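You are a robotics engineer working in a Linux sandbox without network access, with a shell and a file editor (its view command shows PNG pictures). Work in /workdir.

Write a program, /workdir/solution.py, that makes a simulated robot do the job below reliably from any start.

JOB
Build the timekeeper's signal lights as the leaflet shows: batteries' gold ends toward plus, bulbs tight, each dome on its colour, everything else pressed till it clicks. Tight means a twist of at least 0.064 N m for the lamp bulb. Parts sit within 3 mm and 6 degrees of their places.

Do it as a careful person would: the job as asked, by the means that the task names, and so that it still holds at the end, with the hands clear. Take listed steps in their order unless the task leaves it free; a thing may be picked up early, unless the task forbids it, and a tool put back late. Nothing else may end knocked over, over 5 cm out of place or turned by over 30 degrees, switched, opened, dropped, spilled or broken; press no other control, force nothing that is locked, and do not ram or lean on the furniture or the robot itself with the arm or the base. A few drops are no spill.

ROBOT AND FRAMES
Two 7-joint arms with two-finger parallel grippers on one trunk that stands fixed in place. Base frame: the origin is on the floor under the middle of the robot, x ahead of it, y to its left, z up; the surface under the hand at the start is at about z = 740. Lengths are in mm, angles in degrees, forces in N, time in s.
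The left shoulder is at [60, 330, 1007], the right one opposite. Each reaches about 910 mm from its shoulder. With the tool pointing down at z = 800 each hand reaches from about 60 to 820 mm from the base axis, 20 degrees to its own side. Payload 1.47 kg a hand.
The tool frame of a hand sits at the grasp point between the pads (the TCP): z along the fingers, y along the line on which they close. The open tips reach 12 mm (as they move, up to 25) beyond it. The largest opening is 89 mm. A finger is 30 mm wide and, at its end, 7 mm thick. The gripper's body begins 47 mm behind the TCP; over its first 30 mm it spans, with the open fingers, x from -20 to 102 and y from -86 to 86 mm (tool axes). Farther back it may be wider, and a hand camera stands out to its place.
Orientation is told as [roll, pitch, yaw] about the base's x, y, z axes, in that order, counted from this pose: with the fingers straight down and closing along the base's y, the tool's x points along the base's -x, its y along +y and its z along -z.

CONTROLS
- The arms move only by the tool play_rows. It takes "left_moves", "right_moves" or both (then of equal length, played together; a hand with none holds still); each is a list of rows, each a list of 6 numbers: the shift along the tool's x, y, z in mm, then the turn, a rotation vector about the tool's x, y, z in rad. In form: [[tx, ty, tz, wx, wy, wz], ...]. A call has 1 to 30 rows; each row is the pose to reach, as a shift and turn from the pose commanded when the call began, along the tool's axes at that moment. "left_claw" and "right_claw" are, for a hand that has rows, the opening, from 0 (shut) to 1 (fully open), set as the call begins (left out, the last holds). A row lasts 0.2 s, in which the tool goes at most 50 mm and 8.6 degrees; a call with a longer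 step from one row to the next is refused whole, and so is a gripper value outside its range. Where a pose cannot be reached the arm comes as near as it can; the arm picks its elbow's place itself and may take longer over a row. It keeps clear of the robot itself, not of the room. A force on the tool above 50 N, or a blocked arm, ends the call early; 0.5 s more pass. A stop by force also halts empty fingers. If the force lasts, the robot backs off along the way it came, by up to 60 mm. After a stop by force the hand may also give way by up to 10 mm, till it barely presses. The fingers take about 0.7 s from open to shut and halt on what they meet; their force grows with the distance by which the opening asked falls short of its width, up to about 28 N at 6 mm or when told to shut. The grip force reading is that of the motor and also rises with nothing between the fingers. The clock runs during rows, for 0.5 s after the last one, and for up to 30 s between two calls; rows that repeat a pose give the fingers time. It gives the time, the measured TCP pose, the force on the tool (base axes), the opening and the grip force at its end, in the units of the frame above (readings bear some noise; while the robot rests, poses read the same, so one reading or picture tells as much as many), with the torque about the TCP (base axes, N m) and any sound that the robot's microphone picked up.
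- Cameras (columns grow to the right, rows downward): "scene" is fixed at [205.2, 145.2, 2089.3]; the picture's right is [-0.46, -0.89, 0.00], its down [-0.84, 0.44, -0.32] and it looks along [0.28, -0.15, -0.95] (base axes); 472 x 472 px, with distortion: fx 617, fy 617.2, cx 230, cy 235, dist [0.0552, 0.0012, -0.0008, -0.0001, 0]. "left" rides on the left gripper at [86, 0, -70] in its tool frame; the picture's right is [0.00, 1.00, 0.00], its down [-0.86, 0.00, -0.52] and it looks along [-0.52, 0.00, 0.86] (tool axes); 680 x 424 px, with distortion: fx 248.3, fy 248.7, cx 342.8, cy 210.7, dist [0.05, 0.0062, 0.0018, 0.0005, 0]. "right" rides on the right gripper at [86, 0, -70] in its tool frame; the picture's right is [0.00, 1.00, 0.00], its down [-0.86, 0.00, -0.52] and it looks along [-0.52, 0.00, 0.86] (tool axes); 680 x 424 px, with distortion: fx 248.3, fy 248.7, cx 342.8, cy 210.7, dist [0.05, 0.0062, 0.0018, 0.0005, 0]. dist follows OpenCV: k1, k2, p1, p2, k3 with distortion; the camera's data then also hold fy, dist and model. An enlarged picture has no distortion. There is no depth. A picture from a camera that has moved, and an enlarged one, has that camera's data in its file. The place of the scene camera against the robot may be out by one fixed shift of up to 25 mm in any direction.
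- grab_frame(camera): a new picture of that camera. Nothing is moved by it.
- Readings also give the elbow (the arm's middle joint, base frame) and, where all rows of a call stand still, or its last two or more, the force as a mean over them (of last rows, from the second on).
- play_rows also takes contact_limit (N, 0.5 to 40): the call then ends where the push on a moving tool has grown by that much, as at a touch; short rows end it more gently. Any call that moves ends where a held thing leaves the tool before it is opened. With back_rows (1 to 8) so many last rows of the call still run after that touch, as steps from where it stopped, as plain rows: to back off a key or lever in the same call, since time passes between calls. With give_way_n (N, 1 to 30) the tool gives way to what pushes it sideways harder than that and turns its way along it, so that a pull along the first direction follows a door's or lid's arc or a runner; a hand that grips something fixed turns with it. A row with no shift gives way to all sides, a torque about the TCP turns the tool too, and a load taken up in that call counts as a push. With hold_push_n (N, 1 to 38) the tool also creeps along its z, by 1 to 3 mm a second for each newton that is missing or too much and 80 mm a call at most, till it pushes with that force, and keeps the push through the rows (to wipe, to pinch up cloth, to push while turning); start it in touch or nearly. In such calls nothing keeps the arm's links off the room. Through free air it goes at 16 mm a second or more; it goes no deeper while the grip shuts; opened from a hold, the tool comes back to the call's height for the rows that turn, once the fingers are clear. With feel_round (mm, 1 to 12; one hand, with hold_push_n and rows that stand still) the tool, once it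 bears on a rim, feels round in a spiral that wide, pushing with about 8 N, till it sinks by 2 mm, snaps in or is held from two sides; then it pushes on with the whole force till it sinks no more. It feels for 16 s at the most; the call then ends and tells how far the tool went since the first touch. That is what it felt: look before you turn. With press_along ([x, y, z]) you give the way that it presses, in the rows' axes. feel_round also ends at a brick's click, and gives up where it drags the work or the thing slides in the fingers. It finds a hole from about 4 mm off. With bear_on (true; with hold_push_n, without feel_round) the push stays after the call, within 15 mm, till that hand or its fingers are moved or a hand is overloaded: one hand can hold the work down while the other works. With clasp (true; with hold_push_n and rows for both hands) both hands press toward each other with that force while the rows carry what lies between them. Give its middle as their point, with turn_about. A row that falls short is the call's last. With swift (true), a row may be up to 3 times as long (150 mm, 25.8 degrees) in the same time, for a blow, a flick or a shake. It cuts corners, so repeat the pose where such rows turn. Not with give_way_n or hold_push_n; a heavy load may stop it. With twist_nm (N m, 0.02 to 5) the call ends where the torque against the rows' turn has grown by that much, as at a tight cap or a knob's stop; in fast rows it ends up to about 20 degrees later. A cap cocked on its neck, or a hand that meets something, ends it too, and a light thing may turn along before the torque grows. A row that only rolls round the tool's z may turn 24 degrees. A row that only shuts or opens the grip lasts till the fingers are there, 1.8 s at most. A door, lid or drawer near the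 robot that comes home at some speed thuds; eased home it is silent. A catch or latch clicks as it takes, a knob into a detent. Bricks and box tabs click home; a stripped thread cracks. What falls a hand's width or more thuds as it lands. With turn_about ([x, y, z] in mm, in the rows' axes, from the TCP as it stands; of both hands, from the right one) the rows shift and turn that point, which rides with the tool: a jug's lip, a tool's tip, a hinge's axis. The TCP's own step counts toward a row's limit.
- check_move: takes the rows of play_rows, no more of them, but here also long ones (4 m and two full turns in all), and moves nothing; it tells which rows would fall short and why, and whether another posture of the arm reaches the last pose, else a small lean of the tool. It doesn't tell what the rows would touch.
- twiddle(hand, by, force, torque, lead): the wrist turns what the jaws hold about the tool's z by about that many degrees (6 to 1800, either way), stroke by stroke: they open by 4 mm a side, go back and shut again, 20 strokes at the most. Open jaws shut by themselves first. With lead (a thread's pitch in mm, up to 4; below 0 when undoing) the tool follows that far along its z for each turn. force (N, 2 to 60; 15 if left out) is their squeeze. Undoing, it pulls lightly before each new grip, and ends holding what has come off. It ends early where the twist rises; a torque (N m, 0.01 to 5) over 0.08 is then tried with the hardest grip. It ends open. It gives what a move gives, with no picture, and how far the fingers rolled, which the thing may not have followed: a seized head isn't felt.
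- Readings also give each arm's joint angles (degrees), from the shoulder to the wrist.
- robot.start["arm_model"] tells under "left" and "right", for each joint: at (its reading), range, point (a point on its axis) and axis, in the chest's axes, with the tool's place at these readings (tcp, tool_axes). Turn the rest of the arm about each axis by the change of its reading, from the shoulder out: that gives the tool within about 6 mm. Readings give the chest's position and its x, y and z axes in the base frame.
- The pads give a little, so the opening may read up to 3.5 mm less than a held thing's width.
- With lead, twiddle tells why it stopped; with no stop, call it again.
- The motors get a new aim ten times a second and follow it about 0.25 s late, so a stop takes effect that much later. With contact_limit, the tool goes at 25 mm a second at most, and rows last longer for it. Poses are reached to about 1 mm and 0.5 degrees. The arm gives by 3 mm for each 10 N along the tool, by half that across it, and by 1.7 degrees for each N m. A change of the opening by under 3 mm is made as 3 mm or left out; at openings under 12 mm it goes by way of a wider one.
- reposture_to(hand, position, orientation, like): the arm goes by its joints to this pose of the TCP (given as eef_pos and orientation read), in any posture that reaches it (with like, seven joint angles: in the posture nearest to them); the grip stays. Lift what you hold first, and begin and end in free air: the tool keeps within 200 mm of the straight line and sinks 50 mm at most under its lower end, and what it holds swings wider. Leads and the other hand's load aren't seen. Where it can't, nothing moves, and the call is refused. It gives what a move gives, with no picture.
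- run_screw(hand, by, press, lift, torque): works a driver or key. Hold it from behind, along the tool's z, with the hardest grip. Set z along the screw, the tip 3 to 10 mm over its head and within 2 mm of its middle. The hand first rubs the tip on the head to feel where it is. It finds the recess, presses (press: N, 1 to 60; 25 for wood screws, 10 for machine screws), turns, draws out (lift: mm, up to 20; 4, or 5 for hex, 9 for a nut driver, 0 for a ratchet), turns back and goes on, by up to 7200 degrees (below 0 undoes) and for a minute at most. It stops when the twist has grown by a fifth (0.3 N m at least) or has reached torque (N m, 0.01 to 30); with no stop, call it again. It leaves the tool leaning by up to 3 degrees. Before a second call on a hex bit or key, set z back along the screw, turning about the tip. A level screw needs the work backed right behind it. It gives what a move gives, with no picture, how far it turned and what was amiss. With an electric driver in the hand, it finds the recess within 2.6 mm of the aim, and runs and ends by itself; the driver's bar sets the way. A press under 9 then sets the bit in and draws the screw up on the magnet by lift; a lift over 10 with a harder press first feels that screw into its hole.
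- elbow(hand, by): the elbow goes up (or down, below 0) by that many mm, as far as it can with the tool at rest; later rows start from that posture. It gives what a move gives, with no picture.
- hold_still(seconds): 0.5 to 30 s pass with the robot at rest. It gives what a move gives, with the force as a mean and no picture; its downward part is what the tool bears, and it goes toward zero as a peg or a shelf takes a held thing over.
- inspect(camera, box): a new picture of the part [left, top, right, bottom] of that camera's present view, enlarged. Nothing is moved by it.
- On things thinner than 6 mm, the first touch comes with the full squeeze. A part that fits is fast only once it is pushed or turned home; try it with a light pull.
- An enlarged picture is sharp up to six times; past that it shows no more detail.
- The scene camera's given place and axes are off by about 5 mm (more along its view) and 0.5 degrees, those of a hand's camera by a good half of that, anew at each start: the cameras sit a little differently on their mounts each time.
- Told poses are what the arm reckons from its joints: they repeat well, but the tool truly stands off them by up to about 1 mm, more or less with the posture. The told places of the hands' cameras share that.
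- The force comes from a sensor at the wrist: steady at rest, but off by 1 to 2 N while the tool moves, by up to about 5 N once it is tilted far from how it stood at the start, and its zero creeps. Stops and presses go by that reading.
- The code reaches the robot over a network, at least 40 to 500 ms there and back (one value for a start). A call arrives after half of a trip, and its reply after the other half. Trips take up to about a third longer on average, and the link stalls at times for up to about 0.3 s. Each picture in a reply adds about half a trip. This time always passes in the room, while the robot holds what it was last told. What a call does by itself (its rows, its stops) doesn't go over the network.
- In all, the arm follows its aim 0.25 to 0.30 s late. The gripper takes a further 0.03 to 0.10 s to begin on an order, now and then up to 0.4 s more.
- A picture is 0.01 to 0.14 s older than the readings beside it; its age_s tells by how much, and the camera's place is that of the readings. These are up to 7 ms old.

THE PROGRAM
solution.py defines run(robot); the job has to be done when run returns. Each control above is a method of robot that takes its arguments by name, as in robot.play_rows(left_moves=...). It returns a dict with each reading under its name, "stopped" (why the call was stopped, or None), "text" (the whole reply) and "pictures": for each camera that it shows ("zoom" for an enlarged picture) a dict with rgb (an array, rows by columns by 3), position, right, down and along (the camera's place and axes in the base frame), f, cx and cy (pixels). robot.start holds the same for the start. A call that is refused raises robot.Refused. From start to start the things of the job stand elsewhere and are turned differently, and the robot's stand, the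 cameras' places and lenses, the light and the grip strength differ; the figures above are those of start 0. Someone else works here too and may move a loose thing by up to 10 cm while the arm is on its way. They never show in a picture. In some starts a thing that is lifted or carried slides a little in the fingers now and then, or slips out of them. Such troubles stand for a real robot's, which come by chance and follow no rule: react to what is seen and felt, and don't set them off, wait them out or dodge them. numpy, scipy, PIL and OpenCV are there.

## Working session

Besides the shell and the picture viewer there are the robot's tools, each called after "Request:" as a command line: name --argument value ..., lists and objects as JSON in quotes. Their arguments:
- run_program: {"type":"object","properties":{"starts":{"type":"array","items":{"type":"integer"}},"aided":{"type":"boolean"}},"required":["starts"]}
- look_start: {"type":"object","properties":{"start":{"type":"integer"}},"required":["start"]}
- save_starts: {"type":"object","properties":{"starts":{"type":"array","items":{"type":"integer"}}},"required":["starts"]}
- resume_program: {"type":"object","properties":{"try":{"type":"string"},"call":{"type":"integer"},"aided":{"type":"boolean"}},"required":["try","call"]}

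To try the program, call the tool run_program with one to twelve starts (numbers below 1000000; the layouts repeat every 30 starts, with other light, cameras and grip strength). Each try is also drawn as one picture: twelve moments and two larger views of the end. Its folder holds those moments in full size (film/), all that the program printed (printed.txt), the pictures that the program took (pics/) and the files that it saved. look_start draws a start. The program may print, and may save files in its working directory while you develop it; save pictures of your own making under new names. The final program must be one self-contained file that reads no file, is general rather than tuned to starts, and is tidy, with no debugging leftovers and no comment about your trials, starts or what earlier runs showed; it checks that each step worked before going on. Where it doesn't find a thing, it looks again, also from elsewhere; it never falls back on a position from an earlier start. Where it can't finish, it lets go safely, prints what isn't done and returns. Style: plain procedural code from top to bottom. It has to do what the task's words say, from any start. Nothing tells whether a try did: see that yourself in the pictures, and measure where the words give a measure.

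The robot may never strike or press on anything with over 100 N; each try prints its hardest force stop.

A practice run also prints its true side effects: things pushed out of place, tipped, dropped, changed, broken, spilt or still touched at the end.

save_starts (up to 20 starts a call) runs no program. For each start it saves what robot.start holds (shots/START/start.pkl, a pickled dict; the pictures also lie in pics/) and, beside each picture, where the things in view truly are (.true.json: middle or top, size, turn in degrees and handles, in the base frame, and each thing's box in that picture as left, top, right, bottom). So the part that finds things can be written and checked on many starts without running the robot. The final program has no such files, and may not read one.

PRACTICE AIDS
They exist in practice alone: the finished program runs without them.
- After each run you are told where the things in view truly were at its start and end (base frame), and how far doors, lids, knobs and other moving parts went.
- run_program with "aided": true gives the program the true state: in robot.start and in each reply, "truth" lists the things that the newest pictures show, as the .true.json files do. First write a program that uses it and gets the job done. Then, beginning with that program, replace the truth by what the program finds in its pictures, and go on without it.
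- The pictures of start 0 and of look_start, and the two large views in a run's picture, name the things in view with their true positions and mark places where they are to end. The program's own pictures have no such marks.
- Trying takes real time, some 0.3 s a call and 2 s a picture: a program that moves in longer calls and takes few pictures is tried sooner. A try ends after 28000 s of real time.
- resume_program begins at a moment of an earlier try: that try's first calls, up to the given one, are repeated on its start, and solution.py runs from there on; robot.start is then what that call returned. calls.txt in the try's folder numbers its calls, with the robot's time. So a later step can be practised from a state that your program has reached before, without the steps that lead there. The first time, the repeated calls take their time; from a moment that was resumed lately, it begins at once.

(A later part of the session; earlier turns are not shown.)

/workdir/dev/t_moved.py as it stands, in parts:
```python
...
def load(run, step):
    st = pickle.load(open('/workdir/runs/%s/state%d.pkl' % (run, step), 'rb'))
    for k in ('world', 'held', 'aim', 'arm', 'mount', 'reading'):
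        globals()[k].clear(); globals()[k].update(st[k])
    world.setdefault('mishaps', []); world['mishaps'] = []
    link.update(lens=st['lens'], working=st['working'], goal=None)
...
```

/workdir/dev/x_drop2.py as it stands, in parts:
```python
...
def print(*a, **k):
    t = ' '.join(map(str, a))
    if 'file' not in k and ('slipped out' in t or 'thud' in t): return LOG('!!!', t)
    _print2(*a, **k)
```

```bash
cd /workdir; awk '/^STEP 0/,/^STEP 3/' runs/052_start2071/log.txt | grep -v "fit_in_hand\|case ok" | cut -c1-235 | sed -n 1,125p; cat > /tmp/t.py <<'E'
import glob,pickle,sys
last=None
for f in sorted(glob.glob('/workdir/runs/052_start2071/v*.pkl')):
    d=pickle.load(open(f,'rb'))
    for t in d['truth']:
        if 'rest' in t['name']:
            k=(t['centre'],t['yaw'])
            if k!=last: print(d['n'],d['who'],k,t.get('size'))
            last=k
E
python /tmp/t.py
```

```text
STEP 0 battery red and gold call 34 real 91
  #35 98s go_to_view/travel repo r [422.9 -50.5 858.4] F[ 0.3  0.1 -0.5] op 88.9   J26,7,4,128,25,47,-107
    fit fit_loose battery d[-0.7 -2.   0. ] rot 0.1 edge 1.00 seen 1.00 est-true [-0.2  0.3 -0.2] tilt 0
    fit fit_loose battery d[0. 0. 0.] rot 0.0 edge 1.00 seen 1.00 est-true [-0.2  0.3 -0.2] tilt 0
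  PLAN battery [392.8  -1.7 752.8] cost 16 right to_seat True lean 0/0 [673.2   1.2 793. ]
  #37 102s close_in/set_opening play r [422.9 -50.4 858.4] F[ 0.2  0.1 -0.5] op 45.1   J26,7,4,128,25,47,-107
  #38 104s close_in/travel repo r [393.3  -1.4 859.9] F[-0.2 -0.3 -0.1] op 45.1   J41,8,2,126,0,46,-107
  #39 105s close_in/travel repo r [393.1  -1.9 819.5] F[-0.2 -0.3 -0.5] op 45.1   J41,12,3,128,-1,39,-107
    fit fit_loose battery d[-0.1 -0.3  0.2] rot 0.1 edge 0.99 seen 1.00 est-true [-0.3  0.1  0. ] tilt 0
    fit close_in battery d[-0.1 -0.3  0.1] rot 0.1 edge 1.00 seen 1.00 est-true [-0.4 -0.2  0.1] tilt 0
  #41 107s bring/take play r [392.8  -2.4 810.5] F[-0.1 -0.6 -0.6] op 39.2   J41,13,3,128,-1,37,-107
  #42 110s bring/take play r [392.8  -2.1 769.9] F[ 0.  -0.5 -0.2] op 39.2 {'contact_limit': 6}  J41,19,3,129,-2,31,-107
  #43 112s bring/take play r [392.8  -2.  770.1] F[ 0.  -0.3 -0.3] op 25.2   J41,19,3,129,-2,31,-107
  #44 114s bring/take play r [392.8  -2.1 820.1] F[-0.3 -0.4 -0.9] op 25.2   J40,12,4,128,-1,39,-107
  #45 116s travel_above/travel repo r [392.8  -2.  859.8] F[ 0.2 -0.1 -1. ] op 25.2   J40,7,4,126,-1,45,-107
  #46 120s travel_above/travel repo r [672.6   1.4 886.7] F[-0.3 -0.2 -0.8] op 25.2   J29,54,-1,47,1,77,31
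  #49 123s set_in_seat/line_up play r [672.3   1.5 840.9] F[ 0.4 -0.2 -0.6] op 25.2   J29,55,-1,54,0,70,31
  #52 126s set_in_seat/line_up play r [672.4   0.6 841.5] F[ 0.   0.1 -0.6] op 25.2   J28,55,-1,53,1,71,31
  #53 131s bring/set_in_seat play r [673.8   1.3 817.6] F[ 1.   0.  -0.4] op 25.2 {'contact_limit': 5} ['stopped in row 19 (right hand): the force on the tool changed by as much as was asked; the commanded pose now '] J28,57,-1,54,1,67
    height over 8.2
    height over 8.2
  #54 132s set_in_seat/let_go play r [672.7   1.1 818.7] F[ 0.3 -0.2 -0.4] op 39.2   J28,56,-1,55,1,67,31
  #55 135s set_in_seat/let_go play r [672.8   1.1 863.7] F[ 0.  -0.1 -0.5] op 39.2   J28,55,-1,51,1,73,31
  #56 137s press_home/set_opening play r [672.8   1.1 863.5] F[-0.1  0.  -0.6] op 70.3   J28,55,-1,51,1,73,31
  #57 138s press_home/travel repo r [672.8   1.  879.5] F[ 0.5  0.  -0.3] op 70.3   J28,54,0,49,0,76,28
    fit shows_in_seat battery d[0.5 0.4 6. ] rot 0.6 edge 0.88 seen 1.00 est-true [0.1 0.6 1. ] tilt 0
  #60 142s <module>/press_home play r [672.5   1.2 846.1] F[ 0.2  0.  -0.2] op 0.0   J28,55,0,53,0,71,28
  #61 144s <module>/press_home play r [672.8   1.4 837.3] F[-0.4 -0.2  0.4] op 0.0 {'contact_limit': 5} ['stopped in row 9 (right hand): the force on the tool changed by as much as was asked; the commanded pose now l'] J28,56,0,53,0,70
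  #62 147s <module>/press_home play r [672.9   2.  829.4] F[-2.8 -1.2 14. ] op 0.0 {'hold_push_n': 15} ['heard: snap'] J28,55,0,55,0,67,28
  #63 149s press_home/ease_off play r [672.1   1.2 829.5] F[1.5 0.4 2.1] op 0.0 {'hold_push_n': 1.5}  J28,55,0,55,0,68,28
  #64 151s <module>/press_home play r [671.    1.2 868.1] F[ 0.3 -0.3 -0.1] op 0.0   J28,54,0,51,0,74,28
STEP 1 battery red and gold call 64 real 155
  #65 153s go_to_view/travel repo r [606.5  96.1 858.6] F[ 0.1 -0.8 -0.3] op 0.0   J39,37,-1,89,-3,34,11
    fit fit_loose battery d[-0.8 -0.3  0. ] rot 0.5 edge 0.89 seen 1.00 est-true [-0.5 -0.3 -2.1] tilt 7
    fit fit_loose battery d[-1.  -0.1  3. ] rot 4.7 edge 0.99 seen 1.00 est-true [-0.7 -0.   0.8] tilt 7
    fit fit_loose battery d[-0. -0.  0.] rot 0.1 edge 0.90 seen 1.00 est-true [-0.5 -0.3 -2.1] tilt 7
    fit fit_loose battery d[-0.2  0.3  3. ] rot 4.6 edge 0.98 seen 1.00 est-true [-0.7 -0.   0.8] tilt 7
  PLAN battery [656.5 125.7 752.9] cost 78 left to_seat False lean 0/0 [510.  320.  752.8]
  #67 160s close_in/set_opening play l [ 229.9  620.1 1029.8] F[-0.2 -0.1 -0.2] op 45.1   J-60,-28,0,133,0,74,0
  #68 162s park/travel repo r [ 584.  -434.8  984.9] F[-0.4 -0.5 -0.2] op 0.0   J-7,4,-3,110,-1,54,5
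  #69 165s park/travel repo r [ 231. -620. 1030.] F[ 0.1 -0.1  0. ] op 0.0   J-60,-28,1,133,0,74,0
  #70 167s park/travel play r [ 229.8 -620.2 1030.2] F[-0.1 -0.1 -0.5] op 0.0   J-60,-28,0,133,0,74,0
  #71 169s close_in/travel repo l [528.2 501.9 989.9] F[ 0.1 -0.2 -0.1] op 45.1   J-26,5,6,107,0,68,-26
  #72 171s close_in/travel repo l [656.5 125.  858.9] F[ 0.1  0.1 -0.7] op 45.1   J18,37,1,82,-1,60,-53
  #73 172s close_in/travel repo l [657.1 125.5 820.1] F[-0.1  0.1 -0.4] op 45.1   J17,40,1,84,-1,55,-53
    fit fit_loose battery d[0.1 0.1 0.3] rot 0.9 edge 0.59 seen 1.00 est-true [-0.3 -0.2 -1.8] tilt 7
    fit fit_loose battery d[0.1 0.6 2.4] rot 9.1 edge 0.90 seen 1.00 est-true [-0.4  0.3  0.3] tilt 7
    fit close_in battery d[0.3 0.  0.1] rot 0.1 edge 0.94 seen 1.00 est-true [-0.1  0.3  0.4] tilt 7
  #75 174s bring/take play l [656.1 123.6 812.4] F[-0.2 -0.3 -0.3] op 39.2   J23,44,-2,77,-7,62,-47
  #76 177s bring/take play l [657.  123.5 771.9] F[ 0.  -0.2 -0.2] op 39.2 {'contact_limit': 6}  J23,48,-2,78,-7,58,-46
  #77 179s bring/take play l [657.  123.5 772.2] F[-0.3 -0.1 -0.2] op 25.5   J23,48,-2,78,-7,58,-46
  #78 181s bring/take play l [657.1 123.9 822. ] F[-0.2 -0.3 -1.2] op 25.5   J22,44,-1,76,-7,64,-47
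  #79 182s lay_down/travel repo l [657.2 123.6 859.9] F[ 0.  -0.2 -0.9] op 25.5   J22,41,-1,74,-7,68,-47
  #80 186s lay_down/travel repo l [510.  319.9 859.8] F[-0.2 -0.3 -0.9] op 25.5   J4,4,-3,130,0,44,91
  #81 188s lay_down/travel repo l [510.2 320.  809.5] F[ 0.  -0.4 -1.2] op 25.5   J4,11,-3,132,1,36,90
  #83 190s bring/lay_down play l [508.9 321.3 780.8] F[ 0.  -0.3 -0.7] op 25.5   J4,14,-3,133,2,32,89
  #84 193s bring/lay_down play l [509.2 321.4 771. ] F[-0.2 -0.1  0. ] op 25.5 {'contact_limit': 4} ['stopped in row 11 (left hand): the force on the tool changed by as much as was asked; the commanded pose now l'] J4,16,-2,133,2,30,88
  #85 195s lay_down/let_go play l [509.2 321.4 771. ] F[-0.1 -0.1 -0.2] op 39.2   J4,16,-2,133,2,30,88
  #86 197s lay_down/let_go play l [508.4 321.3 816.4] F[-0.1 -0.1 -0.3] op 39.2   J4,9,-3,132,1,37,89
  #87 198s go_to_view/travel repo l [508.2 321.4 860.4] F[-0.2 -0.2 -0.5] op 39.2   J4,4,-3,130,1,44,90
  #88 200s go_to_view/travel repo l [480.5 269.  858.7] F[-0.1  0.1 -0.5] op 39.2   J12,-1,2,139,-29,40,97
    fit fit_loose battery d[-0.1  0.7 -0. ] rot 0.6 edge 1.00 seen 1.00 est-true [-0.1 -0.3 -0.2] tilt 0
    fit fit_loose battery d[ 0.   1.6 -0. ] rot 0.0 edge 1.00 seen 1.00 est-true [-0.1 -0.3 -0.2] tilt 0
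  PLAN battery [509.9 320.7 752.8] cost 16 left to_seat True lean 0/0 [618.    5.3 793. ]
  #90 203s close_in/set_opening play l [480.9 269.3 858.6] F[ 0.   0.1 -0.3] op 45.1   J12,-1,2,139,-29,40,97
  #91 208s close_in/travel repo l [510.1 320.6 859.9] F[-0.3 -0.1 -0.2] op 45.1   J1,4,0,130,0,44,-89
  #92 209s close_in/travel repo l [509.9 320.6 819.8] F[-0.2 -0.3  0. ] op 45.1   J1,9,0,132,0,38,-89
    fit fit_loose battery d[-0.4  0.2  0.5] rot 0.1 edge 0.89 seen 1.00 est-true [-0.5 -0.1  0.3] tilt 0
    fit close_in battery d[-0.4  0.2  0.1] rot 0.2 edge 0.98 seen 1.00 est-true [-0.8  0.1  0.4] tilt 0
  #94 211s bring/take play l [509.4 320.5 810. ] F[-0.1 -0.3 -0.1] op 39.2   J1,10,0,132,0,36,-89
  #95 214s bring/take play l [509.3 321.3 769.9] F[-0.3 -0.2  0. ] op 39.2 {'contact_limit': 6}  J1,16,0,133,0,30,-89
  #96 216s bring/take play l [509.4 321.3 770.2] F[-0.4 -0.2  0.1] op 25.2   J1,16,0,133,0,30,-89
  #97 218s bring/take play l [508.8 321.4 819.8] F[-0.3 -0.2 -1. ] op 25.2   J0,9,0,132,0,38,-89
  #98 220s travel_above/travel repo l [509.4 321.5 860.4] F[-0.2 -0.1 -1. ] op 25.2   J0,4,0,130,0,44,-89
  #99 223s travel_above/travel repo l [618.2  30.5 887.5] F[-1.2 -2.  -0.4] op 0.0  ['stopped (left hand): the held thing left the tool; the commanded pose is now the measured one'] J28,36,0,79,0,64,16
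!!! Setback: the arm stopped on its way: stopped (left hand): the held thing left the tool; the commanded pose is now the measured one
  #100 224s <module>/recover play l [619.8  34.4 900.3] F[ 0.  -0.5 -0.4] op 0.0   J28,35,0,78,0,65,16
  #101 226s park/travel repo l [619.5  34.7 948.8] F[ 0.1 -0.4 -0.3] op 0.0   J28,33,0,73,0,72,16
  #102 228s park/travel repo l [ 532.7  467.9 1031.4] F[-0.1 -0.1  0.1] op 0.0   J-13,2,-3,103,0,73,8
  #103 230s park/travel repo l [ 231.8  619.9 1030.6] F[-0.1 -0.1 -0.3] op 0.0   J-60,-27,0,132,0,74,0
  #104 232s park/travel play l [ 230.2  620.1 1030. ] F[ 0.1 -0.2 -0.1] op 0.0   J-60,-28,0,132,0,74,0
  #105 235s survey/travel repo r [ 356.2 -229.2 1069.2] F[ 0.  -0.7  0. ] op 0.0   J18,-46,3,142,-3,68,22
  #107 237s survey/travel repo r [ 527.1 -230.2 1068.8] F[-0.2 -0.6 -0.6] op 0.0   J15,-12,-1,118,-4,58,15
  #109 240s survey/travel repo r [ 696.7 -230.  1068.8] F[ 0.  -0.7 -0.5] op 0.0   J12,20,-2,78,-1,65,10
  #111 244s park/travel repo r [ 230.2 -620.  1030.6] F[-0.2 -0.6 -1.1] op 0.0   J-60,-27,0,132,0,75,0
  #112 246s survey/travel repo l [ 356.3  229.3 1069.1] F[ 0.   0.1 -0.2] op 0.0   J18,-45,3,142,-3,68,21
  #114 249s survey/travel repo l [ 526.9  229.5 1069. ] F[-0.1 -0.2  0.1] op 0.0   J14,-12,-1,118,-4,58,15
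  #116 251s survey/travel repo l [ 696.8  229.9 1068.4] F[ 0.  -0.2 -0.5] op 0.0   J11,21,-2,77,-1,65,10
  CHART [('ref', [573.0, -412.0], 1.0), ('ref', [506.0, -321.0], 1.0), ('dom', [792.0, 21.0], 0.97), ('bul', [629.0, -280.0], 0.92), ('bul', [488.0, -169.0], 0.94), ('cap', [461.0, 179.0], 0.92), ('bul', [423.0, -329.0], 0.92), ('dom',
  #118 269s go_to_view/travel repo l [332.3  52.3 858.3] F[ 0.  -0.1 -0.2] op 0.0   J45,0,8,136,-21,53,128
    fit fit_loose battery d[ 0.2 -1.5  0. ] rot 0.6 edge 0.97 seen 1.00 est-true [ 0.9  0.3 -0.2] tilt 76
    fit fit_loose battery d[-0.5  1.5  0. ] rot 0.0 edge 0.97 seen 1.00 est-true [ 0.9  0.3 -0.2] tilt 76
  PLAN battery [361.9 101.3 752.8] cost 16 right to_seat True lean 0/0 [619.4   5.5 793. ]
  #120 273s close_in/set_opening play r [ 230.4 -620.2 1030.3] F[-0.3 -0.1 -0.6] op 45.8   J-60,-27,0,132,0,75,0
  #121 275s park/travel repo l [427.2 386.  947.6] F[ 0.1 -0.3 -0.2] op 0.0   J-6,-14,3,134,-10,64,64
  #122 278s park/travel repo l [ 229.8  620.2 1029.7] F[ 0.2 -0.3 -0.3] op 0.0   J-60,-27,0,132,0,75,0
  #123 281s close_in/travel repo r [ 501.1 -346.7  965.8] F[-0.5 -0.4 -0.7] op 45.8   J-5,-5,2,122,0,62,63
  #124 284s close_in/travel repo r [362.7 100.5 859.8] F[-0.2 -0.6  0. ] op 45.8   J54,17,0,112,0,49,126
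  #125 285s close_in/travel repo r [362.6 101.  819.9] F[ 0.2 -0.2 -0.7] op 45.8   J54,21,0,114,0,44,126
    fit fit_loose battery d[-0.6 -0.1  0.3] rot 0.1 edge 0.74 seen 1.00 est-true [0.4 0.2 0.1] tilt 76
    fit close_in battery d[-0.4 -0.1  0.2] rot 0.2 edge 0.99 seen 1.00 est-true [-0.   0.1  0.3] tilt 76
  #127 287s bring/take play r [361.8 100.6 810.2] F[-0.2 -0.6 -0.2] op 39.9   J54,22,0,114,0,42,127
  #128 290s bring/take play r [361.9 100.7 770. ] F[-0.3 -0.2 -0.1] op 39.9 {'contact_limit': 6}  J54,27,0,115,0,37,127
  #129 292s bring/take play r [361.9 100.7 770.2] F[-0.3  0.   0. ] op 25.5   J54,27,0,115,0,37,127
  #130 294s bring/take play r [361.  100.6 819.8] F[-0.1 -0.4 -1.8] op 25.5   J54,21,0,114,0,44,127
  #131 296s travel_above/travel repo r [360.7 100.9 859.8] F[ 0.  -0.4 -1. ] op 25.5   J54,17,0,112,0,49,127
  #132 300s travel_above/travel repo r [620.1   5.3 887.4] F[ 0.1 -0.3 -1.1] op 25.5   J30,40,0,72,0,67,35
  #135 304s set_in_seat/line_up play r [618.2   5.  842.6] F[-0.4 -0.4 -0.7] op 25.5   J30,42,1,76,0,61,35
  #138 306s set_in_seat/line_up play r [618.2   5.1 842.3] F[-0.4 -0.3 -0.8] op 25.5   J30,42,1,76,0,61,35
  #139 311s bring/set_in_seat play r [618.9   5.  817.4] F[-0.2 -0.3 -0.9] op 25.5 {'contact_limit': 5} ['stopped in row 19 (right hand): the force on the tool changed by as much as was asked; the commanded pose now '] J30,44,0,77,0,58
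    height over 8.0
    height over 8.0
  #140 313s set_in_seat/let_go play r [618.    4.8 818.3] F[-0.7 -0.7 -0.5] op 39.5   J30,44,0,77,0,57,35
  #141 315s set_in_seat/let_go play r [618.    4.4 863.4] F[-0.1 -0.2 -0.6] op 39.5   J30,41,1,75,0,63,35
  #142 317s press_home/set_opening play r [618.1   4.4 863.2] F[-0.1 -0.2 -0.6] op 70.3   J30,41,1,75,0,63,35
  #143 318s press_home/travel repo r [617.9   4.5 880.5] F[-0.1 -0.6 -0.7] op 70.3   J29,40,1,73,-1,65,31
    fit shows_in_seat battery d[-1.7  0.1  3.1] rot 1.0 edge 0.67 seen 1.00 est-true [-2.4  0.5 -1.9] tilt 77
  #146 322s <module>/press_home play r [618.4   5.1 846.7] F[-0.4 -0.3 -0.6] op 0.0   J29,42,1,75,-1,61,31
  #147 325s <module>/press_home play r [618.6   6.1 836.8] F[-0.2  0.   0. ] op 0.0 {'contact_limit': 5} ['stopped in row 10 (right hand): the force on the tool changed by as much as was asked; the commanded pose now '] J29,43,1,76,-1,
  #148 327s <module>/press_home play r [619.3   6.7 829.4] F[-1.6 -1.5 13.9] op 0.0 {'hold_push_n': 15} ['heard: snap'] J29,43,1,76,-1,59,31
  #149 330s press_home/ease_off play r [617.    5.2 829.6] F[1.2 0.1 1.5] op 0.0 {'hold_push_n': 1.5}  J29,43,1,76,-1,59,31
  #150 332s <module>/press_home play r [617.    4.8 868.3] F[ 0.3 -0.5 -0.7] op 0.0   J29,41,1,74,-1,64,31
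STEP 2 cover white call 150 real 341
  #151 334s go_to_view/travel repo r [712.8 154.4 847.9] F[ 0.4 -1.6  0. ] op 0.0   J38,60,-2,56,-4,32,10
    fit fit_loose cover d[-0.6 -1.1 -0.3] rot 0.2 edge 0.99 seen 1.00 est-true [-0.4  0.   0.2] tilt 0
11 survey ([609.0, 186.0, 745.0], -101.0) [60.0, 116.0, 10.0]
113 survey ([614.0, 233.0, 745.0], -135.0) [60.0, 116.0, 10.0]
```

```bash
cd /workdir && cp dev/solution_final.py solution.py && md5sum solution.py dev/solution_final.py && wc -l solution.py && ls src dev && ls runs | tail -5
```

```text
daae399369d0e5a2a45b707f9f3bb025  solution.py
daae399369d0e5a2a45b707f9f3bb025  dev/solution_final.py
2060 solution.py
dev:
b_chart.py
b_fall2.py
b_fallen.py
b_hand.py
b_loc.py
b_plan.py
b_plan2.py
b_rev.py
b_seat.py
b_seat2.py
b_take.py
base.py
build.sh
cal.pkl
col.py
collect.py
drawlay.py
drops.py
ds.py
ed.py
geo1.py
geo2.py
geo3.py
hook.py
kin0.py
lay.py
m_hand.py
mont.py
odd_ds.py
off.py
off0.py
solution_044.py
solution_050.py
solution_final.py
src_ctx10a
src_ctx11a
src_ctx11b
src_ctx3
src_ctx4
src_ctx5
src_ctx6
src_ctx6b
src_ctx7
src_ctx8
src_ctx8b
src_ctx9
src_ctx9b
st.py
t1.py
t_cal.py
t_cams.py
t_chain.py
t_find.py
t_fore.py
t_hand.py
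t_ik.py
t_inv.py
t_moved.py
t_plan.py
t_prof.py
t_rests.py
t_rings.py
t_route.py
t_sight.py
vv.py
x_bulb.py
x_case.py
x_drop.py
x_drop2.py
x_multi.py
x_refl.py
x_res2037.py
x_rests.py
x_tight.py

src:
10_core.py
20_shapes.py
30_motion.py
40_camera.py
50_outline.py
60_case.py
70_find.py
75_fallen.py
80_plan.py
90_job.py
051_start2079
051_start2080
051_start2081
052_start2071
052_start2081
```

```bash
cd /workdir && cat src/90_job.py
```

```text
# ---------------------------------------------------------------- keeping track of things

ATTEMPTS = 10
SURVEYS = ((0, 230), (45, 340), (-55, 120), (-20, 460))    # how far ahead and aside the cameras go


def set_case(pose):
    world["case"] = np.r_[pose[0][:2], 0], turn(UP, heading_of(pose[1][:, 0]))
    for part in world["parts"]:
        if part["seat"]:
            part["pose"] = seat_pose(part["kind"], part["seat"])


def loose_parts(kind, colour):
    return [part for part in world["parts"] if (part["kind"], part["colour"]) == (kind, colour) and not part["seat"]]


def open_steps():
    return [step for step in STEPS if all(part["seat"] != step[2] for part in world["parts"])]


def chart_table(views):
    """Notes the loose parts and the obstacles that these pictures show."""
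    world["parts"] = [part for part in world["parts"] if part["seat"]]
    missing = [step[:2] for step in open_steps()]
    for tipped_too in (False, True):
        for part in agreed([part for view in views for part in sight(view, dict.fromkeys(missing), tipped_too)]):
            taken = [other["pose"][0] for other in world["parts"]] + world["mirages"] * int(part["score"] < 0.55)
            apart = all(np.linalg.norm(spot - part["pose"][0]) > 22 for spot in taken)
            if (part["kind"], part["colour"]) in missing and apart:
                missing.remove((part["kind"], part["colour"]))
                world["parts"].append(dict(part, seat=None))
    find_obstacles(views)


def survey(ahead, aside):
    """Pictures of the whole table from above."""
    views, axes = [], tilted(0, 16)
    for hand, side in (("right", -1), ("left", 1)):
        for x in (420, 590, 760):
            travel(hand, (np.array([x + ahead, aside * side, 1160]) - axes @ CAMERA_AT, axes))
            views.append(enlarged(hand, [124, 0, 560, 272]))
    return views


def ring_views(hand):
    """Pictures of the rings with the hand turned three ways."""
    rings = place(world["case"], [[x, y, DECK] for x, y in SOCKETS.values()])
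    outward, views = unit((rings[1] - arm[hand]["points"][0]) * [1, 1, 0]), []
    for side, distance, slants in ((-80, 190, (-12, 0)), (0, 260, (0, 12, 24)), (80, 190, (-12, 0))):
        headings = heading_of(outward) + side + np.array([-20, 0, 20])
        for nearer in (0, 60, 120):
            try:
                go_to_view(rings[1] - outward * nearer, [hand], distance, headings, slants)
            except Setback:
                continue
            views.append(picture_of(hand, rings, 40))
            break
    return views


def get_bearings():
    """Finds the case, calibrates the cameras on it and charts the table."""
    for hand in HANDS[::-1]:
        park(hand)
    views, surveys = [], iter(SURVEYS)
    for ahead, aside in surveys:
        views += survey(ahead, aside)
        balance_colours(views)
        world["case"] = find_case(views)
        if world["case"]:
            break
    else:
        raise Setback("the case is nowhere to be seen")
    chart_table(views)
    find_leaflet(views)
    calibrate(ring_views("left") + ring_views("right"))
    views = [corrected(view, mount[view["hand"]]) for view in views]
    chart_table(views)
    for ahead, aside in surveys:
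        if sum(part["score"] > 0.5 for part in world["parts"]) < len(STEPS):
            views += survey(ahead, aside)
            chart_table(views)
    find_leaflet(views)


def chart_again(kind, colour, attempt):
    """Charts the table anew, from more and more places till all loose parts of that kind show clearly.

    One that does not is taken to lie on the case, if it went missing there or has long been looked for.
    """
    views, needed = [], [step[:2] for step in open_steps()].count((kind, colour))
    lost_by_case = any(map(is_on_case, loose_parts(kind, colour)))
    for count, (ahead, aside) in enumerate(SURVEYS):
        views += survey(ahead, aside)
        if count >= attempt // 3:
            update_case(views)
            chart_table(views)
            if sum(part["score"] > 0.55 for part in loose_parts(kind, colour)) == needed:
                break
    else:
        if lost_by_case or attempt % 3 == 2 or not loose_parts(kind, colour):
            somewhere = raised(world["case"], DECK + 40)
            world["parts"].append(dict(kind=kind, colour=colour, pose=somewhere, seat=None, score=0))
    world["stale"] = False


def mask_known_parts(view):
    """Marks as hidden what the seated and the held parts cover in a picture."""
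    in_sight = [(part["pose"], part) for part in world["parts"] if part["seat"]]
    in_sight += [(compose(view["tool"], pose), part) for part, pose in held.values()]
    for pose, part in in_sight:
        cover = cv2.dilate(silhouette(view, pose, KINDS[part["kind"]]["body"]), np.ones((5, 5)))
        view["unhidden"] = unhidden(view) * (1 - cover)


def update_case(views):
    """Fits the case to its rings; searches the pictures for it if they are not where they were. Tells how it went."""
    for view in views:
        mask_known_parts(view)
    freedom = 5, 5, 0.5, 0.001, 0.001, 0.7
    pose, on_edge, seen = fit_outline(views, world["case"], RINGS, "ring", freedom, (5, 3, 2, 1.2))
    if on_edge < 0.6 or seen * len(views) < 0.12:
        rough = find_case(views)
        pose, on_edge, seen = fit_case(views, rough, (7, 4, 2.5, 1.5, 1.2)) if rough else (None, 0, 0)
        if on_edge < 0.6 or seen * len(views) < 0.4:
            return False
    set_case(pose)
    return True


def look_at_case(hand):
    rings = place(world["case"], [[x, y, DECK] for x, y in SOCKETS.values()])
    return update_case([picture_of(hand, rings, 40)])


def fit_loose(views, part, pose, reaches):
    """Fits a loose part as it rests or, if that is clearly better, as propped up by what is beside it."""
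    fit = fit_part(views, part, pose, (3, 3, 0.3, 0.3, 0.3, 4), reaches=reaches)
    if is_beside_something(part["kind"], pose):
        propped = fit_part(views, part, pose, (3, 3, 4, 6, 6, 4), reaches=reaches)
        if propped[1] > fit[1] + 0.1 and body_points(part["kind"], propped[0])[:, 2].min() > TABLE - 2:
            return propped
    return fit


def find_again(view, part):
    """The pose of a loose part in a close picture; None if it does not show there."""
    mask_known_parts(view)
    kind, before = part["kind"], part["pose"]
    others = [other["pose"][0] for other in world["parts"] if other is not part]
    found = [seen for seen in sight(view, [(kind, part["colour"])])
             if all(np.linalg.norm(other - seen["pose"][0]) > 15 for other in others)]
    pose, on_edge, in_view = fit_loose([view], part, before, (6, 4, 2.5, 1.5, 1.2))
    if part["score"] > 0.5 and on_edge * in_view > 0.65:
        found.append(dict(pose=pose, score=0.6 * on_edge * in_view))
    if not found:
        return None
    pose = max(found, key=lambda seen: seen["score"] - np.linalg.norm(seen["pose"][0] - before[0]) / 150)["pose"]
    if "hollow" in KINDS[kind] and pose[1][:, 2] @ before[1][:, 2] < -0.7:
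        pose = end_for_end(pose)
    return end_for_end(pose) if is_reversed(view, kind, pose) else pose


def locate(part):
    """Takes a close look at a loose part from above or, if it does not show, from aslant. Gives the picture."""
    misses = 0
    for _ in range(5):
        before = part["pose"]
        hand = go_to_view(before[0], HANDS, 200 + 60 * misses, slants=SLANTS[misses * 3:], part=part)
        view = picture_of(hand, before[0], 55 + 70 * misses + max(KINDS[part["kind"]]["half"]))
        part["pose"] = find_again(view, part) or before
        if part["pose"] is before:
            misses += 1
            if misses > 1:
                break
        elif np.linalg.norm(part["pose"][0] - before[0]) < 30 and abs(part["pose"][1][:, 2] @ before[1][:, 2]) > 0.7:
            part["pose"] = fit_loose([view], part, part["pose"], (3, 2, 1.2))[0]
            return view
    world["mirages"].append(part["pose"][0])
    world["stale"] = True
    raise Setback("the %s is not where it was" % part["kind"])


def is_in_seat(pose, seat):
    off = pose[0] - seat[0]
    return np.linalg.norm(off[:2]) < 4.5 and off[2] < 11 and angle_between(pose[1][:, 2], seat[1][:, 2]) < 14


def locate_on_case(part):
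    """Looks for a part on the case from three sides. Gives the last picture."""
    kind, deck, views = part["kind"], place(world["case"], lattice((-130, 130), (-78, 78), [DECK])), []
    for side in (0, 120, 240):
        hand = go_to_view(deck.mean(0) + UP * 15, HANDS, 270, side + np.arange(-40, 41, 20), (24,))
        set_opening(hand, FULL_OPENING)
        views.append(picture_of(hand, deck, 25))
    update_case([dict(view) for view in views])
    match, part["pose"] = find_fallen(views, kind, part["colour"])
    if match < LEAST_MATCH[kind]:
        world["parts"] = [other for other in world["parts"] if other is not part]
        raise Setback("no loose %s shows on the case" % kind)
    for *sort, spot in open_steps():
        if sort == [kind, part["colour"]] and is_in_seat(part["pose"], seat_pose(kind, spot)):
            part.update(seat=spot, pose=seat_pose(kind, spot), presses=0)
            raise Setback("the %s turns out to be in a seat" % kind)
    return views[-1]


# ---------------------------------------------------------------- taking and placing

# How a held part may have slid: how far down, and by what pitch.
SLIDES = ((0, 0), (4, 0), (8, 0), (13, 0), (-4, 0), (0, -10), (0, 10), (0, -22), (0, 22), (6, -12), (6, 12))


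def is_gripping(hand, part):
    return -5 < reading[hand + "_opening"] - width_of(part) < 8


def check_grip(hand):
    if not is_gripping(hand, held[hand][0]):
        raise Setback("the %s has slipped out" % held[hand][0]["kind"])


def part_picture(hand, part, pose, margin=14):
    corners = lattice((-1, 1), (-1, 1), (-1, 1)) * KINDS[part["kind"]]["half"]
    return picture_of(hand, place(pose, corners), margin)


def close_in(part, plan, top_view):
    """Brings the open fingers over a part and fits the planned grip to a last look. Tells whether it still serves."""
    hand, grip = plan["hand"], compose(invert(part["pose"]), plan["take"])
    set_opening(hand, grip_openings(part)[1] + 6)
    travel(hand, backed_off(plan["take"], 50))
    views = [top_view, part_picture(hand, part, part["pose"])]
    pose, _, _ = fit_loose(views, part, part["pose"], (6, 4, 2.5))
    pose, on_edge, _ = fit_part(views[1:], part, pose, (2, 2, 0.3, 0.3, 0.3, 2), reaches=(4, 2.5, 1.5, 1.2))
    if on_edge < 0.4:
        raise Setback("the %s is not between the fingers" % part["kind"])
    part["pose"] = pose
    if is_reversed(views[1], part["kind"], pose):
        part["pose"] = end_for_end(pose)
        return False
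    p, R = plan["take"] = compose(pose, grip)
    spare = room_for_hand(p[None], R[None], grip_openings(part), obstacles(part))
    return np.isfinite(pose_costs(hand, p[None], R[None], spare + 4, 40)[0])


def take(part, plan):
    """Takes a part up with the planned grip."""
    hand, pose = plan["hand"], plan["take"]
    move(hand, backed_off(pose, 40), opening=grip_openings(part)[1], rest=2)
    stopped = move(hand, pose, step=4, contact_limit=6)
    if not is_at(hand, pose, 2.5 if stopped else 5):
        world["stale"] = True
        raise Setback("the fingers did not get down beside the %s" % part["kind"])
    play(hand, [aim[hand]] * 4, 0)
    if not is_gripping(hand, part):
        raise Setback("the fingers did not close on the %s" % part["kind"])
    pose_in_hand = compose(invert(tool_pose(hand)), part["pose"])
    pose_in_hand[0][1] = 0
    held[hand] = part, pose_in_hand
    move(hand, raised(aim[hand], 50), step=12)
    check_grip(hand)


def fit_in_hand(view, part, pose):
    """A held part's pose and score, trying places farther down and other pitches in case it has slid."""
    view["unhidden"] = cv2.erode(np.ones(view["rgb"].shape[:2], np.float32), np.ones((7, 7)), borderValue=0)
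    axes, pose = view["tool"][1], compose(view["tool"], pose)
    down = unit(-axes[2] * [1, 0, 1] + [0, 0, 0.3])
    best, end_on = (-1, None), abs(facing(view, pose)) > 0.9 and part["kind"] != "cover"
    for drop, pitch in SLIDES:
        if pitch and end_on:    # Seen along its axis, a round part's outline tells nothing of its pitch.
            continue
        doubt = (0.04 + 0.004 * abs(drop)) * (drop != 0) + (0.09 + 0.007 * abs(pitch)) * (pitch != 0)
        freedom = (2, 1, 2, 0.7, 4, 0.7) if pitch else (1.2, 1, 1.2, 0.7, 1, 0.7)
        start = nudged(pose, np.r_[down * drop, 0, pitch, 0], axes)
        found, on_edge, _ = fit_part([view], part, start, freedom, reaches=(3.5, 2.5, 1.5, 1.2), axes=axes,
                                     any_edge=0.12)
        best = max(best, (on_edge - doubt, found), key=lambda fit: fit[0])
    return best[1], best[0]


def look_in_hand(hand):
    """Measures how the held part sits between the fingers."""
    check_grip(hand)
    part, pose = held[hand]
    view = part_picture(hand, part, compose(tool_pose(hand), pose))
    found, score = fit_in_hand(view, part, pose)
    if score < 0.3:
        raise Setback("the %s does not show clearly in the hand" % part["kind"])
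    if is_reversed(view, part["kind"], found):
        found = end_for_end(found)
    held[hand] = part, compose(invert(view["tool"]), found)


def tool_for(hand, goal, axes):
    """The tool pose, nearest to these axes, that puts the held part at its goal."""
    part, pose = held[hand]
    carried = axes @ pose[1]
    if part["kind"] == "cover":
        wanted = goal[1] @ turn(UP, 0 if carried[:, 0] @ goal[1][:, 0] > 0 else 180)
    else:
        wanted = Rotation.align_vectors([goal[1][:, 2]], [carried[:, 2]])[0].as_matrix() @ carried
    return compose((goal[0], wanted), invert(pose))


def measured_tool_for(hand, goal, axes):
    """The same after a look at the held part, provided that the hand still fits there."""
    look_in_hand(hand)
    part, (p, R) = held[hand][0], tool_for(hand, goal, axes)
    room = room_for_hand(p[None] + UP, R[None], grip_openings(part)[:1], obstacles())[0]
    if room < -2.5 or rotation_between(R, axes) > 45:
        raise Setback("the %s sits too badly in the fingers" % part["kind"])
    return p, R


def let_go(hand):
    """Opens the fingers and draws them off upward."""
    part, pose = held.pop(hand)
    part["pose"] = compose(tool_pose(hand), pose)
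    play(hand, [raised(aim[hand], 0.3)] * 4, grip_openings(part)[1])
    part["pinched"] = None
    move(hand, backed_off(aim[hand], 45), step=10)


def lay_down(hand, goal, axes):
    part = held[hand][0]
    travel(hand, raised(tool_for(hand, goal, axes), 40))
    pose = measured_tool_for(hand, goal, axes)
    if rotation_between(pose[1], aim[hand][1]) > 10:
        travel(hand, raised(pose, 40))
    move(hand, raised(pose, 10), step=10)
    move(hand, raised(pose, -4), step=1.2, contact_limit=4)
    let_go(hand)
    part["pose"] = goal


def height_over(hand, goal):
    return (compose(tool_pose(hand), held[hand][1])[0] - goal[0])[2]
< truncated lines 343-353 >
def make_sure_of_case(hand):
    """Finds the case from where the hand is or, if its rings are hidden there, from a better place."""
    if look_at_case(hand):
        return
    back = aim[hand]
    if not look_at_case(go_to_view(place(world["case"], [*SOCKETS["amber"], DECK]), [hand], 240)):
        world["stale"] = True
        raise Setback("the case's rings are not where they were")
    travel(hand, back)


def line_up(hand, spot, axes):
    """Brings the held part over its seat, by pictures of both. Gives the tool's pose with the part seated."""
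    kind = held[hand][0]["kind"]
    for find_case_with in (make_sure_of_case, look_at_case):
        find_case_with(hand)
        p, R = measured_tool_for(hand, seat_pose(kind, spot), axes)
        if np.linalg.norm((p - aim[hand][0])[:2]) > 15 or rotation_between(R, aim[hand][1]) > 10:
            travel_above(hand, (p, R), HOVER[kind] + 45, HOVER[kind])
        move(hand, raised((p, R), HOVER[kind]), step=10, rest=2)
    return p, R


def set_in_seat(hand, spot, axes):
    """Lowers the held part into its seat and lets go once it bears there."""
    part = held[hand][0]
    kind = part["kind"]
    usual, highest = {"battery": (9.5, 11.5), "bulb": (8.5, 10.5)}.get(kind, (3.5, 3.5))
    travel_above(hand, tool_for(hand, seat_pose(kind, spot), axes), HOVER[kind] + 45, HOVER[kind])
    for _ in range(2):
        seated = line_up(hand, spot, axes)
        goal, world["clicks"] = seat_pose(kind, spot), 0
        bears = move(hand, raised(seated, -6), step=(HOVER[kind] + 6) / 24, contact_limit=5)
        check_grip(hand)
        if height_over(hand, goal) > usual and not world["clicks"]:
            play(hand, [aim[hand]] * 5, hold_push_n=12, feel_round=4, press_along=downward(hand))
        if np.linalg.norm(reading[hand + "_ft_force"]) > 4.5:
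            ease_off(hand)
        check_grip(hand)
        if world["clicks"] or (bears and height_over(hand, goal) <= highest):
            let_go(hand)
            part.update(seat=spot, pose=goal, presses=0)
            return
        move(hand, raised(aim[hand], HOVER[kind] + 20 - height_over(hand, goal)), step=10)
    raise Setback("the %s does not go into its seat" % kind)


def stroke(part, point, headings, path):
    """Sets the shut finger tips on a point of a part and takes them along a path, pressing lightly."""
    hand, pose = plan_from_above(point, tip_length(0), [0], part, 45, headings)
    set_opening(hand, 0)
    travel(hand, raised(pose, 50))
    depth = point[2] - body_points(part["kind"], part["pose"])[:, 2].min()
    touches = move(hand, raised(pose, -depth), step=2, contact_limit=3)
    if touches:
        move(hand, raised(aim[hand], -1.2))
        (p, R), level = aim[hand], not path[:, 2].any()
        options = dict(contact_limit=8) if level else dict(hold_push_n=4, press_along=downward(hand))
        play(hand, [(p + shift, R) for shift in path], **options)
    move(hand, raised(aim[hand], 45), step=5)
    set_opening(hand, 60)
    if not touches:
        world["stale"] = True
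        raise Setback("the %s is not under the finger tips" % part["kind"])


def topple(part):
    """Tips a cover that lies on its side over its lower edge, best onto its open side. Tells whether there was room."""
    (p, R), (_, half_width, half_height) = part["pose"], KINDS["cover"]["half"]
    for way in np.outer((-1, 1), unit(R[:, 2] * [1, 1, 0])):
        flat = raised((p + way * (half_width + half_height), turn(np.cross(UP, way), 90) @ R), half_height - half_width)
        rim = place(flat, lattice(np.linspace(-1, 1, 9), (-1, 0, 1), (-1, 1)) * KINDS["cover"]["half"])
        if distance_to(rim, obstacles(part), 0).min() > 3:
            arc = turn(np.cross(UP, way), np.linspace(0, 60, 20)) @ UP - UP
            stroke(part, p + UP * half_width + way * half_height, heading_of(way) + np.array([90, -90]),
                   arc * 2 * half_width)
            part["pose"] = flat
            return True
    return False


def drag_clear(part):
    """Drags or rolls a part toward more room."""
    body = body_points(part["kind"], part["pose"])
    top = body[body[:, 2] > body[:, 2].max() - 0.6].mean(0)
    ways = turn(UP, np.arange(0, 360, 15))[:, :, 0]
    merit = sum(np.minimum(distance_to(body + ways[:, None] * far, obstacles(part), 0).min(1), 25)
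                for far in (10, 20, 30))
    merit -= 0.25 * np.ptp(body @ ways.T, axis=0) + 0.6 * np.min(strains(top + ways * 30), 0)
    way = ways[merit.argmax()]
    rolls = part["kind"] != "cover" and abs(part["pose"][1][2, 2]) < 0.7
    length = 25 + 0.8 * np.ptp(body[:, 2]) if rolls else 32
    stroke(part, top, heading_of(way) + np.array([0, 180, 30, -30, 150, 210]), np.linspace(0 * way, length * way, 30))
    part["pose"] = part["pose"][0] + way * 28, part["pose"][1]


def pluck(part):
    """Pinches a part that no proper grip fits and puts it aside. Tells whether the fingers got hold of it."""
    for lean, (point, heading, width) in itertools.product((20, 50), pinches(part)):
        try:
            hand, pose = plan_from_above(point, tip_length(width), (width + 9,), part, lean, (heading, heading + 180))
        except Setback:
            continue
        if abs(pose[1][2, 1]) > 0.52:
            continue
        set_opening(hand, width + 9)
        travel(hand, backed_off(pose, 50))
        move(hand, pose, step=3, contact_limit=5)
        if is_at(hand, pose, 4):
            play(hand, [aim[hand]] * 4, 0)
        grip = compose(invert(tool_pose(hand)), part["pose"])
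        move(hand, raised(aim[hand], 50), step=8)
        if not 15 < reading[hand + "_opening"] < width + 5:
            set_opening(hand, 60)
            return False
        held[hand], part["pinched"] = (part, grip), reading[hand + "_opening"]
        put_aside(hand)
        return True
    return False


def make_grippable(part):
    """Tips a part over, or else plucks and drags it by turns."""
    world.update(misses=0, nudges=world["nudges"] + 1)
    on_its_side = part["kind"] == "cover" and abs(part["pose"][1][2, 1]) > 0.9 and not is_on_case(part)
    if not (on_its_side and topple(part)) and not (world["nudges"] % 2 and pluck(part)):
        drag_clear(part)


def find_grip(part, seat, relays):
    """Finds a part and brings a hand over it. Gives the plan, or None if no grip serves as the part lies."""
    top_view = locate_on_case(part) if is_on_case(part) else locate(part)
    world["misses"] += 1
    for _ in range(3 if world["misses"] <= 3 else 0):
        plan = plan_transfer(part, seat, relays)
        if not np.isfinite(plan["cost"]):
            break
        if close_in(part, plan, top_view):
            return plan
    return None


def bring(kind, colour, spot):
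    """Takes a loose part of that kind to its seat, by way of the table if it needs another grip."""
    parts = loose_parts(kind, colour)
    if not parts:
        world["stale"] = True
        raise Setback("no loose %s is to be seen" % kind)
    part = max(parts, key=is_on_case)
    if len(parts) > 1 and not is_on_case(part):
        part = min(parts, key=lambda part: (part["score"] < 0.55, plan_transfer(part, seat_pose(kind, spot))["cost"]))
    for relays in range(4):
        plan = find_grip(part, seat_pose(kind, spot), relays)
        if plan is None:
            make_grippable(part)
            continue
        take(part, plan)
        world["misses"] = 0
        if plan["to_seat"]:
            set_in_seat(plan["hand"], spot, plan["give"][1])
            return part
        lay_down(plan["hand"], plan["goal"], plan["give"][1])
    raise Setback("no grip takes the %s to its seat" % kind)


# ---------------------------------------------------------------- fastening

def shows_in_seat(hand, part):
    look_at_case(hand)
    seat = part["pose"]
    view = part_picture(hand, part, seat)
    if part["kind"] == "dome":
        ring = silhouette(view, seat, [lathe((-33.5, 34))])
        view["unhidden"] = unhidden(view) * (1 - ring)
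    elif part["kind"] == "reflector":
        part = dict(part, colour="white")   # Its brightness tells it from the dark collar round it.
    pose, on_edge, _ = fit_part([view], part, raised(seat, 2), (3, 3, 2, 2, 2, 2))
    return on_edge > 0.48 and is_in_seat(pose, seat)


def check_in_seat(hand, part):
    """Looks whether a part stands in its seat, and once more from elsewhere before it counts as loose again."""
    if shows_in_seat(hand, part):
        return
    if not shows_in_seat(go_to_view(part["pose"][0], part=part), part):
        part["seat"], world["stale"] = None, True
    raise Setback("the %s did not show in its seat" % part["kind"])


def press_home(part):
    """Presses on a part's top with the shut finger tips, till it clicks."""
    height = KINDS[part["kind"]]["half"][1 if part["kind"] == "battery" else 2]
    hand, pose = plan_from_above(raised(part["pose"], height)[0], tip_length(0), [0], part, 16)
    set_opening(hand, 70)
    travel(hand, raised(pose, 50))
    check_in_seat(hand, part)
    pose = raised(part["pose"], height)[0] - pose[1][:, 2] * tip_length(0), pose[1]
    move(hand, raised(pose, 16), opening=0, step=8, rest=3)
    move(hand, raised(pose, -3), step=1.6, contact_limit=5)
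    for force in (15, 27, 38, 38):
        if not world["clicks"]:
            play(hand, [aim[hand]] * 9, hold_push_n=force, give_way_n=2, press_along=downward(hand))
    ease_off(hand)
    move(hand, raised(aim[hand], 40), step=10)
    aim[hand] = tool_pose(hand)
    if not world["clicks"]:
        part["presses"] += 1
        if part["presses"] > 2:
            part["seat"] = None     # It is to be taken up and set in anew.
        raise Setback("the %s did not click" % part["kind"])


def holds_twist(hand):
    """Grips the bulb and turns it on slowly. Tells whether the twist rose well past what counts as tight."""
    p, R = aim[hand]
    play(hand, [(p, R)] * 4, 0)
    stopped = play(hand, [(p, R @ turn(UP, angle)) for angle in np.arange(0.5, 12.1, 0.5)], twist_nm=0.09)
    gripped = 24 < reading[hand + "_opening"] < 31
    play(hand, [aim[hand]] * 4, 42)
    return bool(stopped) and gripped


def screw_tight(part):
    """Grips the standing bulb from above and turns it till the twist is well past what counts as tight."""
    height = KINDS["bulb"]["grip"] + 13
    hand, pose = plan_from_above(raised(part["pose"], height)[0], 0, (28, 42), part, 4)
    set_opening(hand, 60)
    travel(hand, raised(pose, 50))
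    check_in_seat(hand, part)
    pose = raised(part["pose"], height)[0], pose[1]
    move(hand, raised(pose, 30), opening=40, step=10, rest=2)
    if move(hand, pose, step=4, contact_limit=6):
        raise Setback("the fingers met something beside the bulb")
    tight = False
    for _ in range(3):
        if not tight:
            reply = call("twiddle", hand=hand, by=900, force=15, torque=0.08, lead=2.5)
            aim[hand] = tool_pose(hand)
            tight = "torque asked" in str(reply["stopped"]) and holds_twist(hand)
    move(hand, raised(aim[hand], 45), step=10)
    if not tight:
        raise Setback("the bulb did not come tight")


def recover():
    """After a setback: puts down what is still held and lifts the hand clear."""
    hand = link["working"]
    if hand is None:
        return
    aim[hand] = tool_pose(hand)
    if hand in held and not is_gripping(hand, held[hand][0]):
        part, pose = held.pop(hand)
        part["pose"], world["stale"] = compose(aim[hand], pose), True
    if hand not in held and reading[hand + "_finger_force"] > 5 and reading[hand + "_opening"] > 5:
        set_opening(hand, min(reading[hand + "_opening"] + 12, FULL_OPENING))
    move(hand, raised(aim[hand], max(10, 900 - aim[hand][0][2])), step=12)
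    if hand in held:
        put_aside(hand)


def place_aside(hand):
    """A free place for the held part, as near to a way that it rests as the grip allows: its pose and the tool's."""
    part, pose = held[hand]
    goals = [resting(spot, heading, rest) for spot in free_spots(part) for rest in KINDS[part["kind"]]["rests"]
             for heading in range(0, 360, 45)]
    if not goals:
        return None
    tools = [compose((goal[0], goal[1] @ turn(UP, roll)), invert(pose)) for goal in goals for roll in rolls_of(part)]
    p, R = (np.array(x) for x in zip(*tools))
    drop = np.maximum(1 - room_for_hand(p, R, grip_openings(part), []), 0)
    p += UP * drop[:, None]
    lean = angle_between(R[:, :, 2], -UP)
    spare = np.where(lean < 80, room_for_hand(p, R, grip_openings(part), obstacles()), -1)
    costs = pose_costs(hand, p, R, spare) + 0.4 * lean + 40 * np.abs(R[:, 2, 1]) + 4 * drop
    best = costs.argmin()
    return (goals[best // len(rolls_of(part))], (p[best], R[best])) if np.isfinite(costs[best]) else None


def set_down(hand, depth):
    """Lowers the held part till it bears, that far at the most, and lets go."""
    move(hand, raised(aim[hand], -depth), step=2.3, contact_limit=4)
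    let_go(hand)


def put_aside(hand):
    """Lays the held part gently on a free place or, failing that, right below the hand."""
    part, aside = held[hand][0], place_aside(hand)
    if aside:
        travel(hand, raised(aside[1], 40))
        set_down(hand, 55)
        part["pose"] = aside[0]
    else:
        set_down(hand, aim[hand][0][2] - TABLE)
        world["stale"] = True


def carry_out(kind, colour, spot):
    """One step of the leaflet, tried again after setbacks."""
    world.update(mishaps=[], mirages=[], misses=0, nudges=0, clicks=0)
    for attempt in range(ATTEMPTS):
        try:
            if attempt:
                recover()
            if world["stale"]:
                chart_again(kind, colour, attempt)
            part = next((part for part in world["parts"] if part["seat"] == spot), None)
            part = part or bring(kind, colour, spot)
            if kind == "bulb":
                screw_tight(part)
            elif kind == "reflector":
                check_in_seat(link["working"], part)
            elif not world["clicks"]:
                press_home(part)
            return
        except (Setback, link["robot"].Refused, ValueError) as trouble:
            print("Setback:", trouble)
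            world["mishaps"].append(link["goal"])
    raise Setback("the %s could not be fitted" % kind)


def finish():
    """Leaves the hands empty and clear of the work."""
    try:
        recover()
        if link["working"]:
            park(link["working"])
    except (Setback, link["robot"].Refused, ValueError) as trouble:
        print("The hand could not be parked:", trouble)
        for hand in list(held):
            set_down(hand, aim[hand][0][2] - TABLE)


def run(robot):
    begin(robot)
    left_to_do = list(STEPS)
    try:
        get_bearings()
        while left_to_do:
            carry_out(*left_to_do[0])
            del left_to_do[0]
    except Exception as trouble:
        print("Stopped:", trouble)
        print("Not done:", ", ".join(step[0] for step in left_to_do))
    finish()
```

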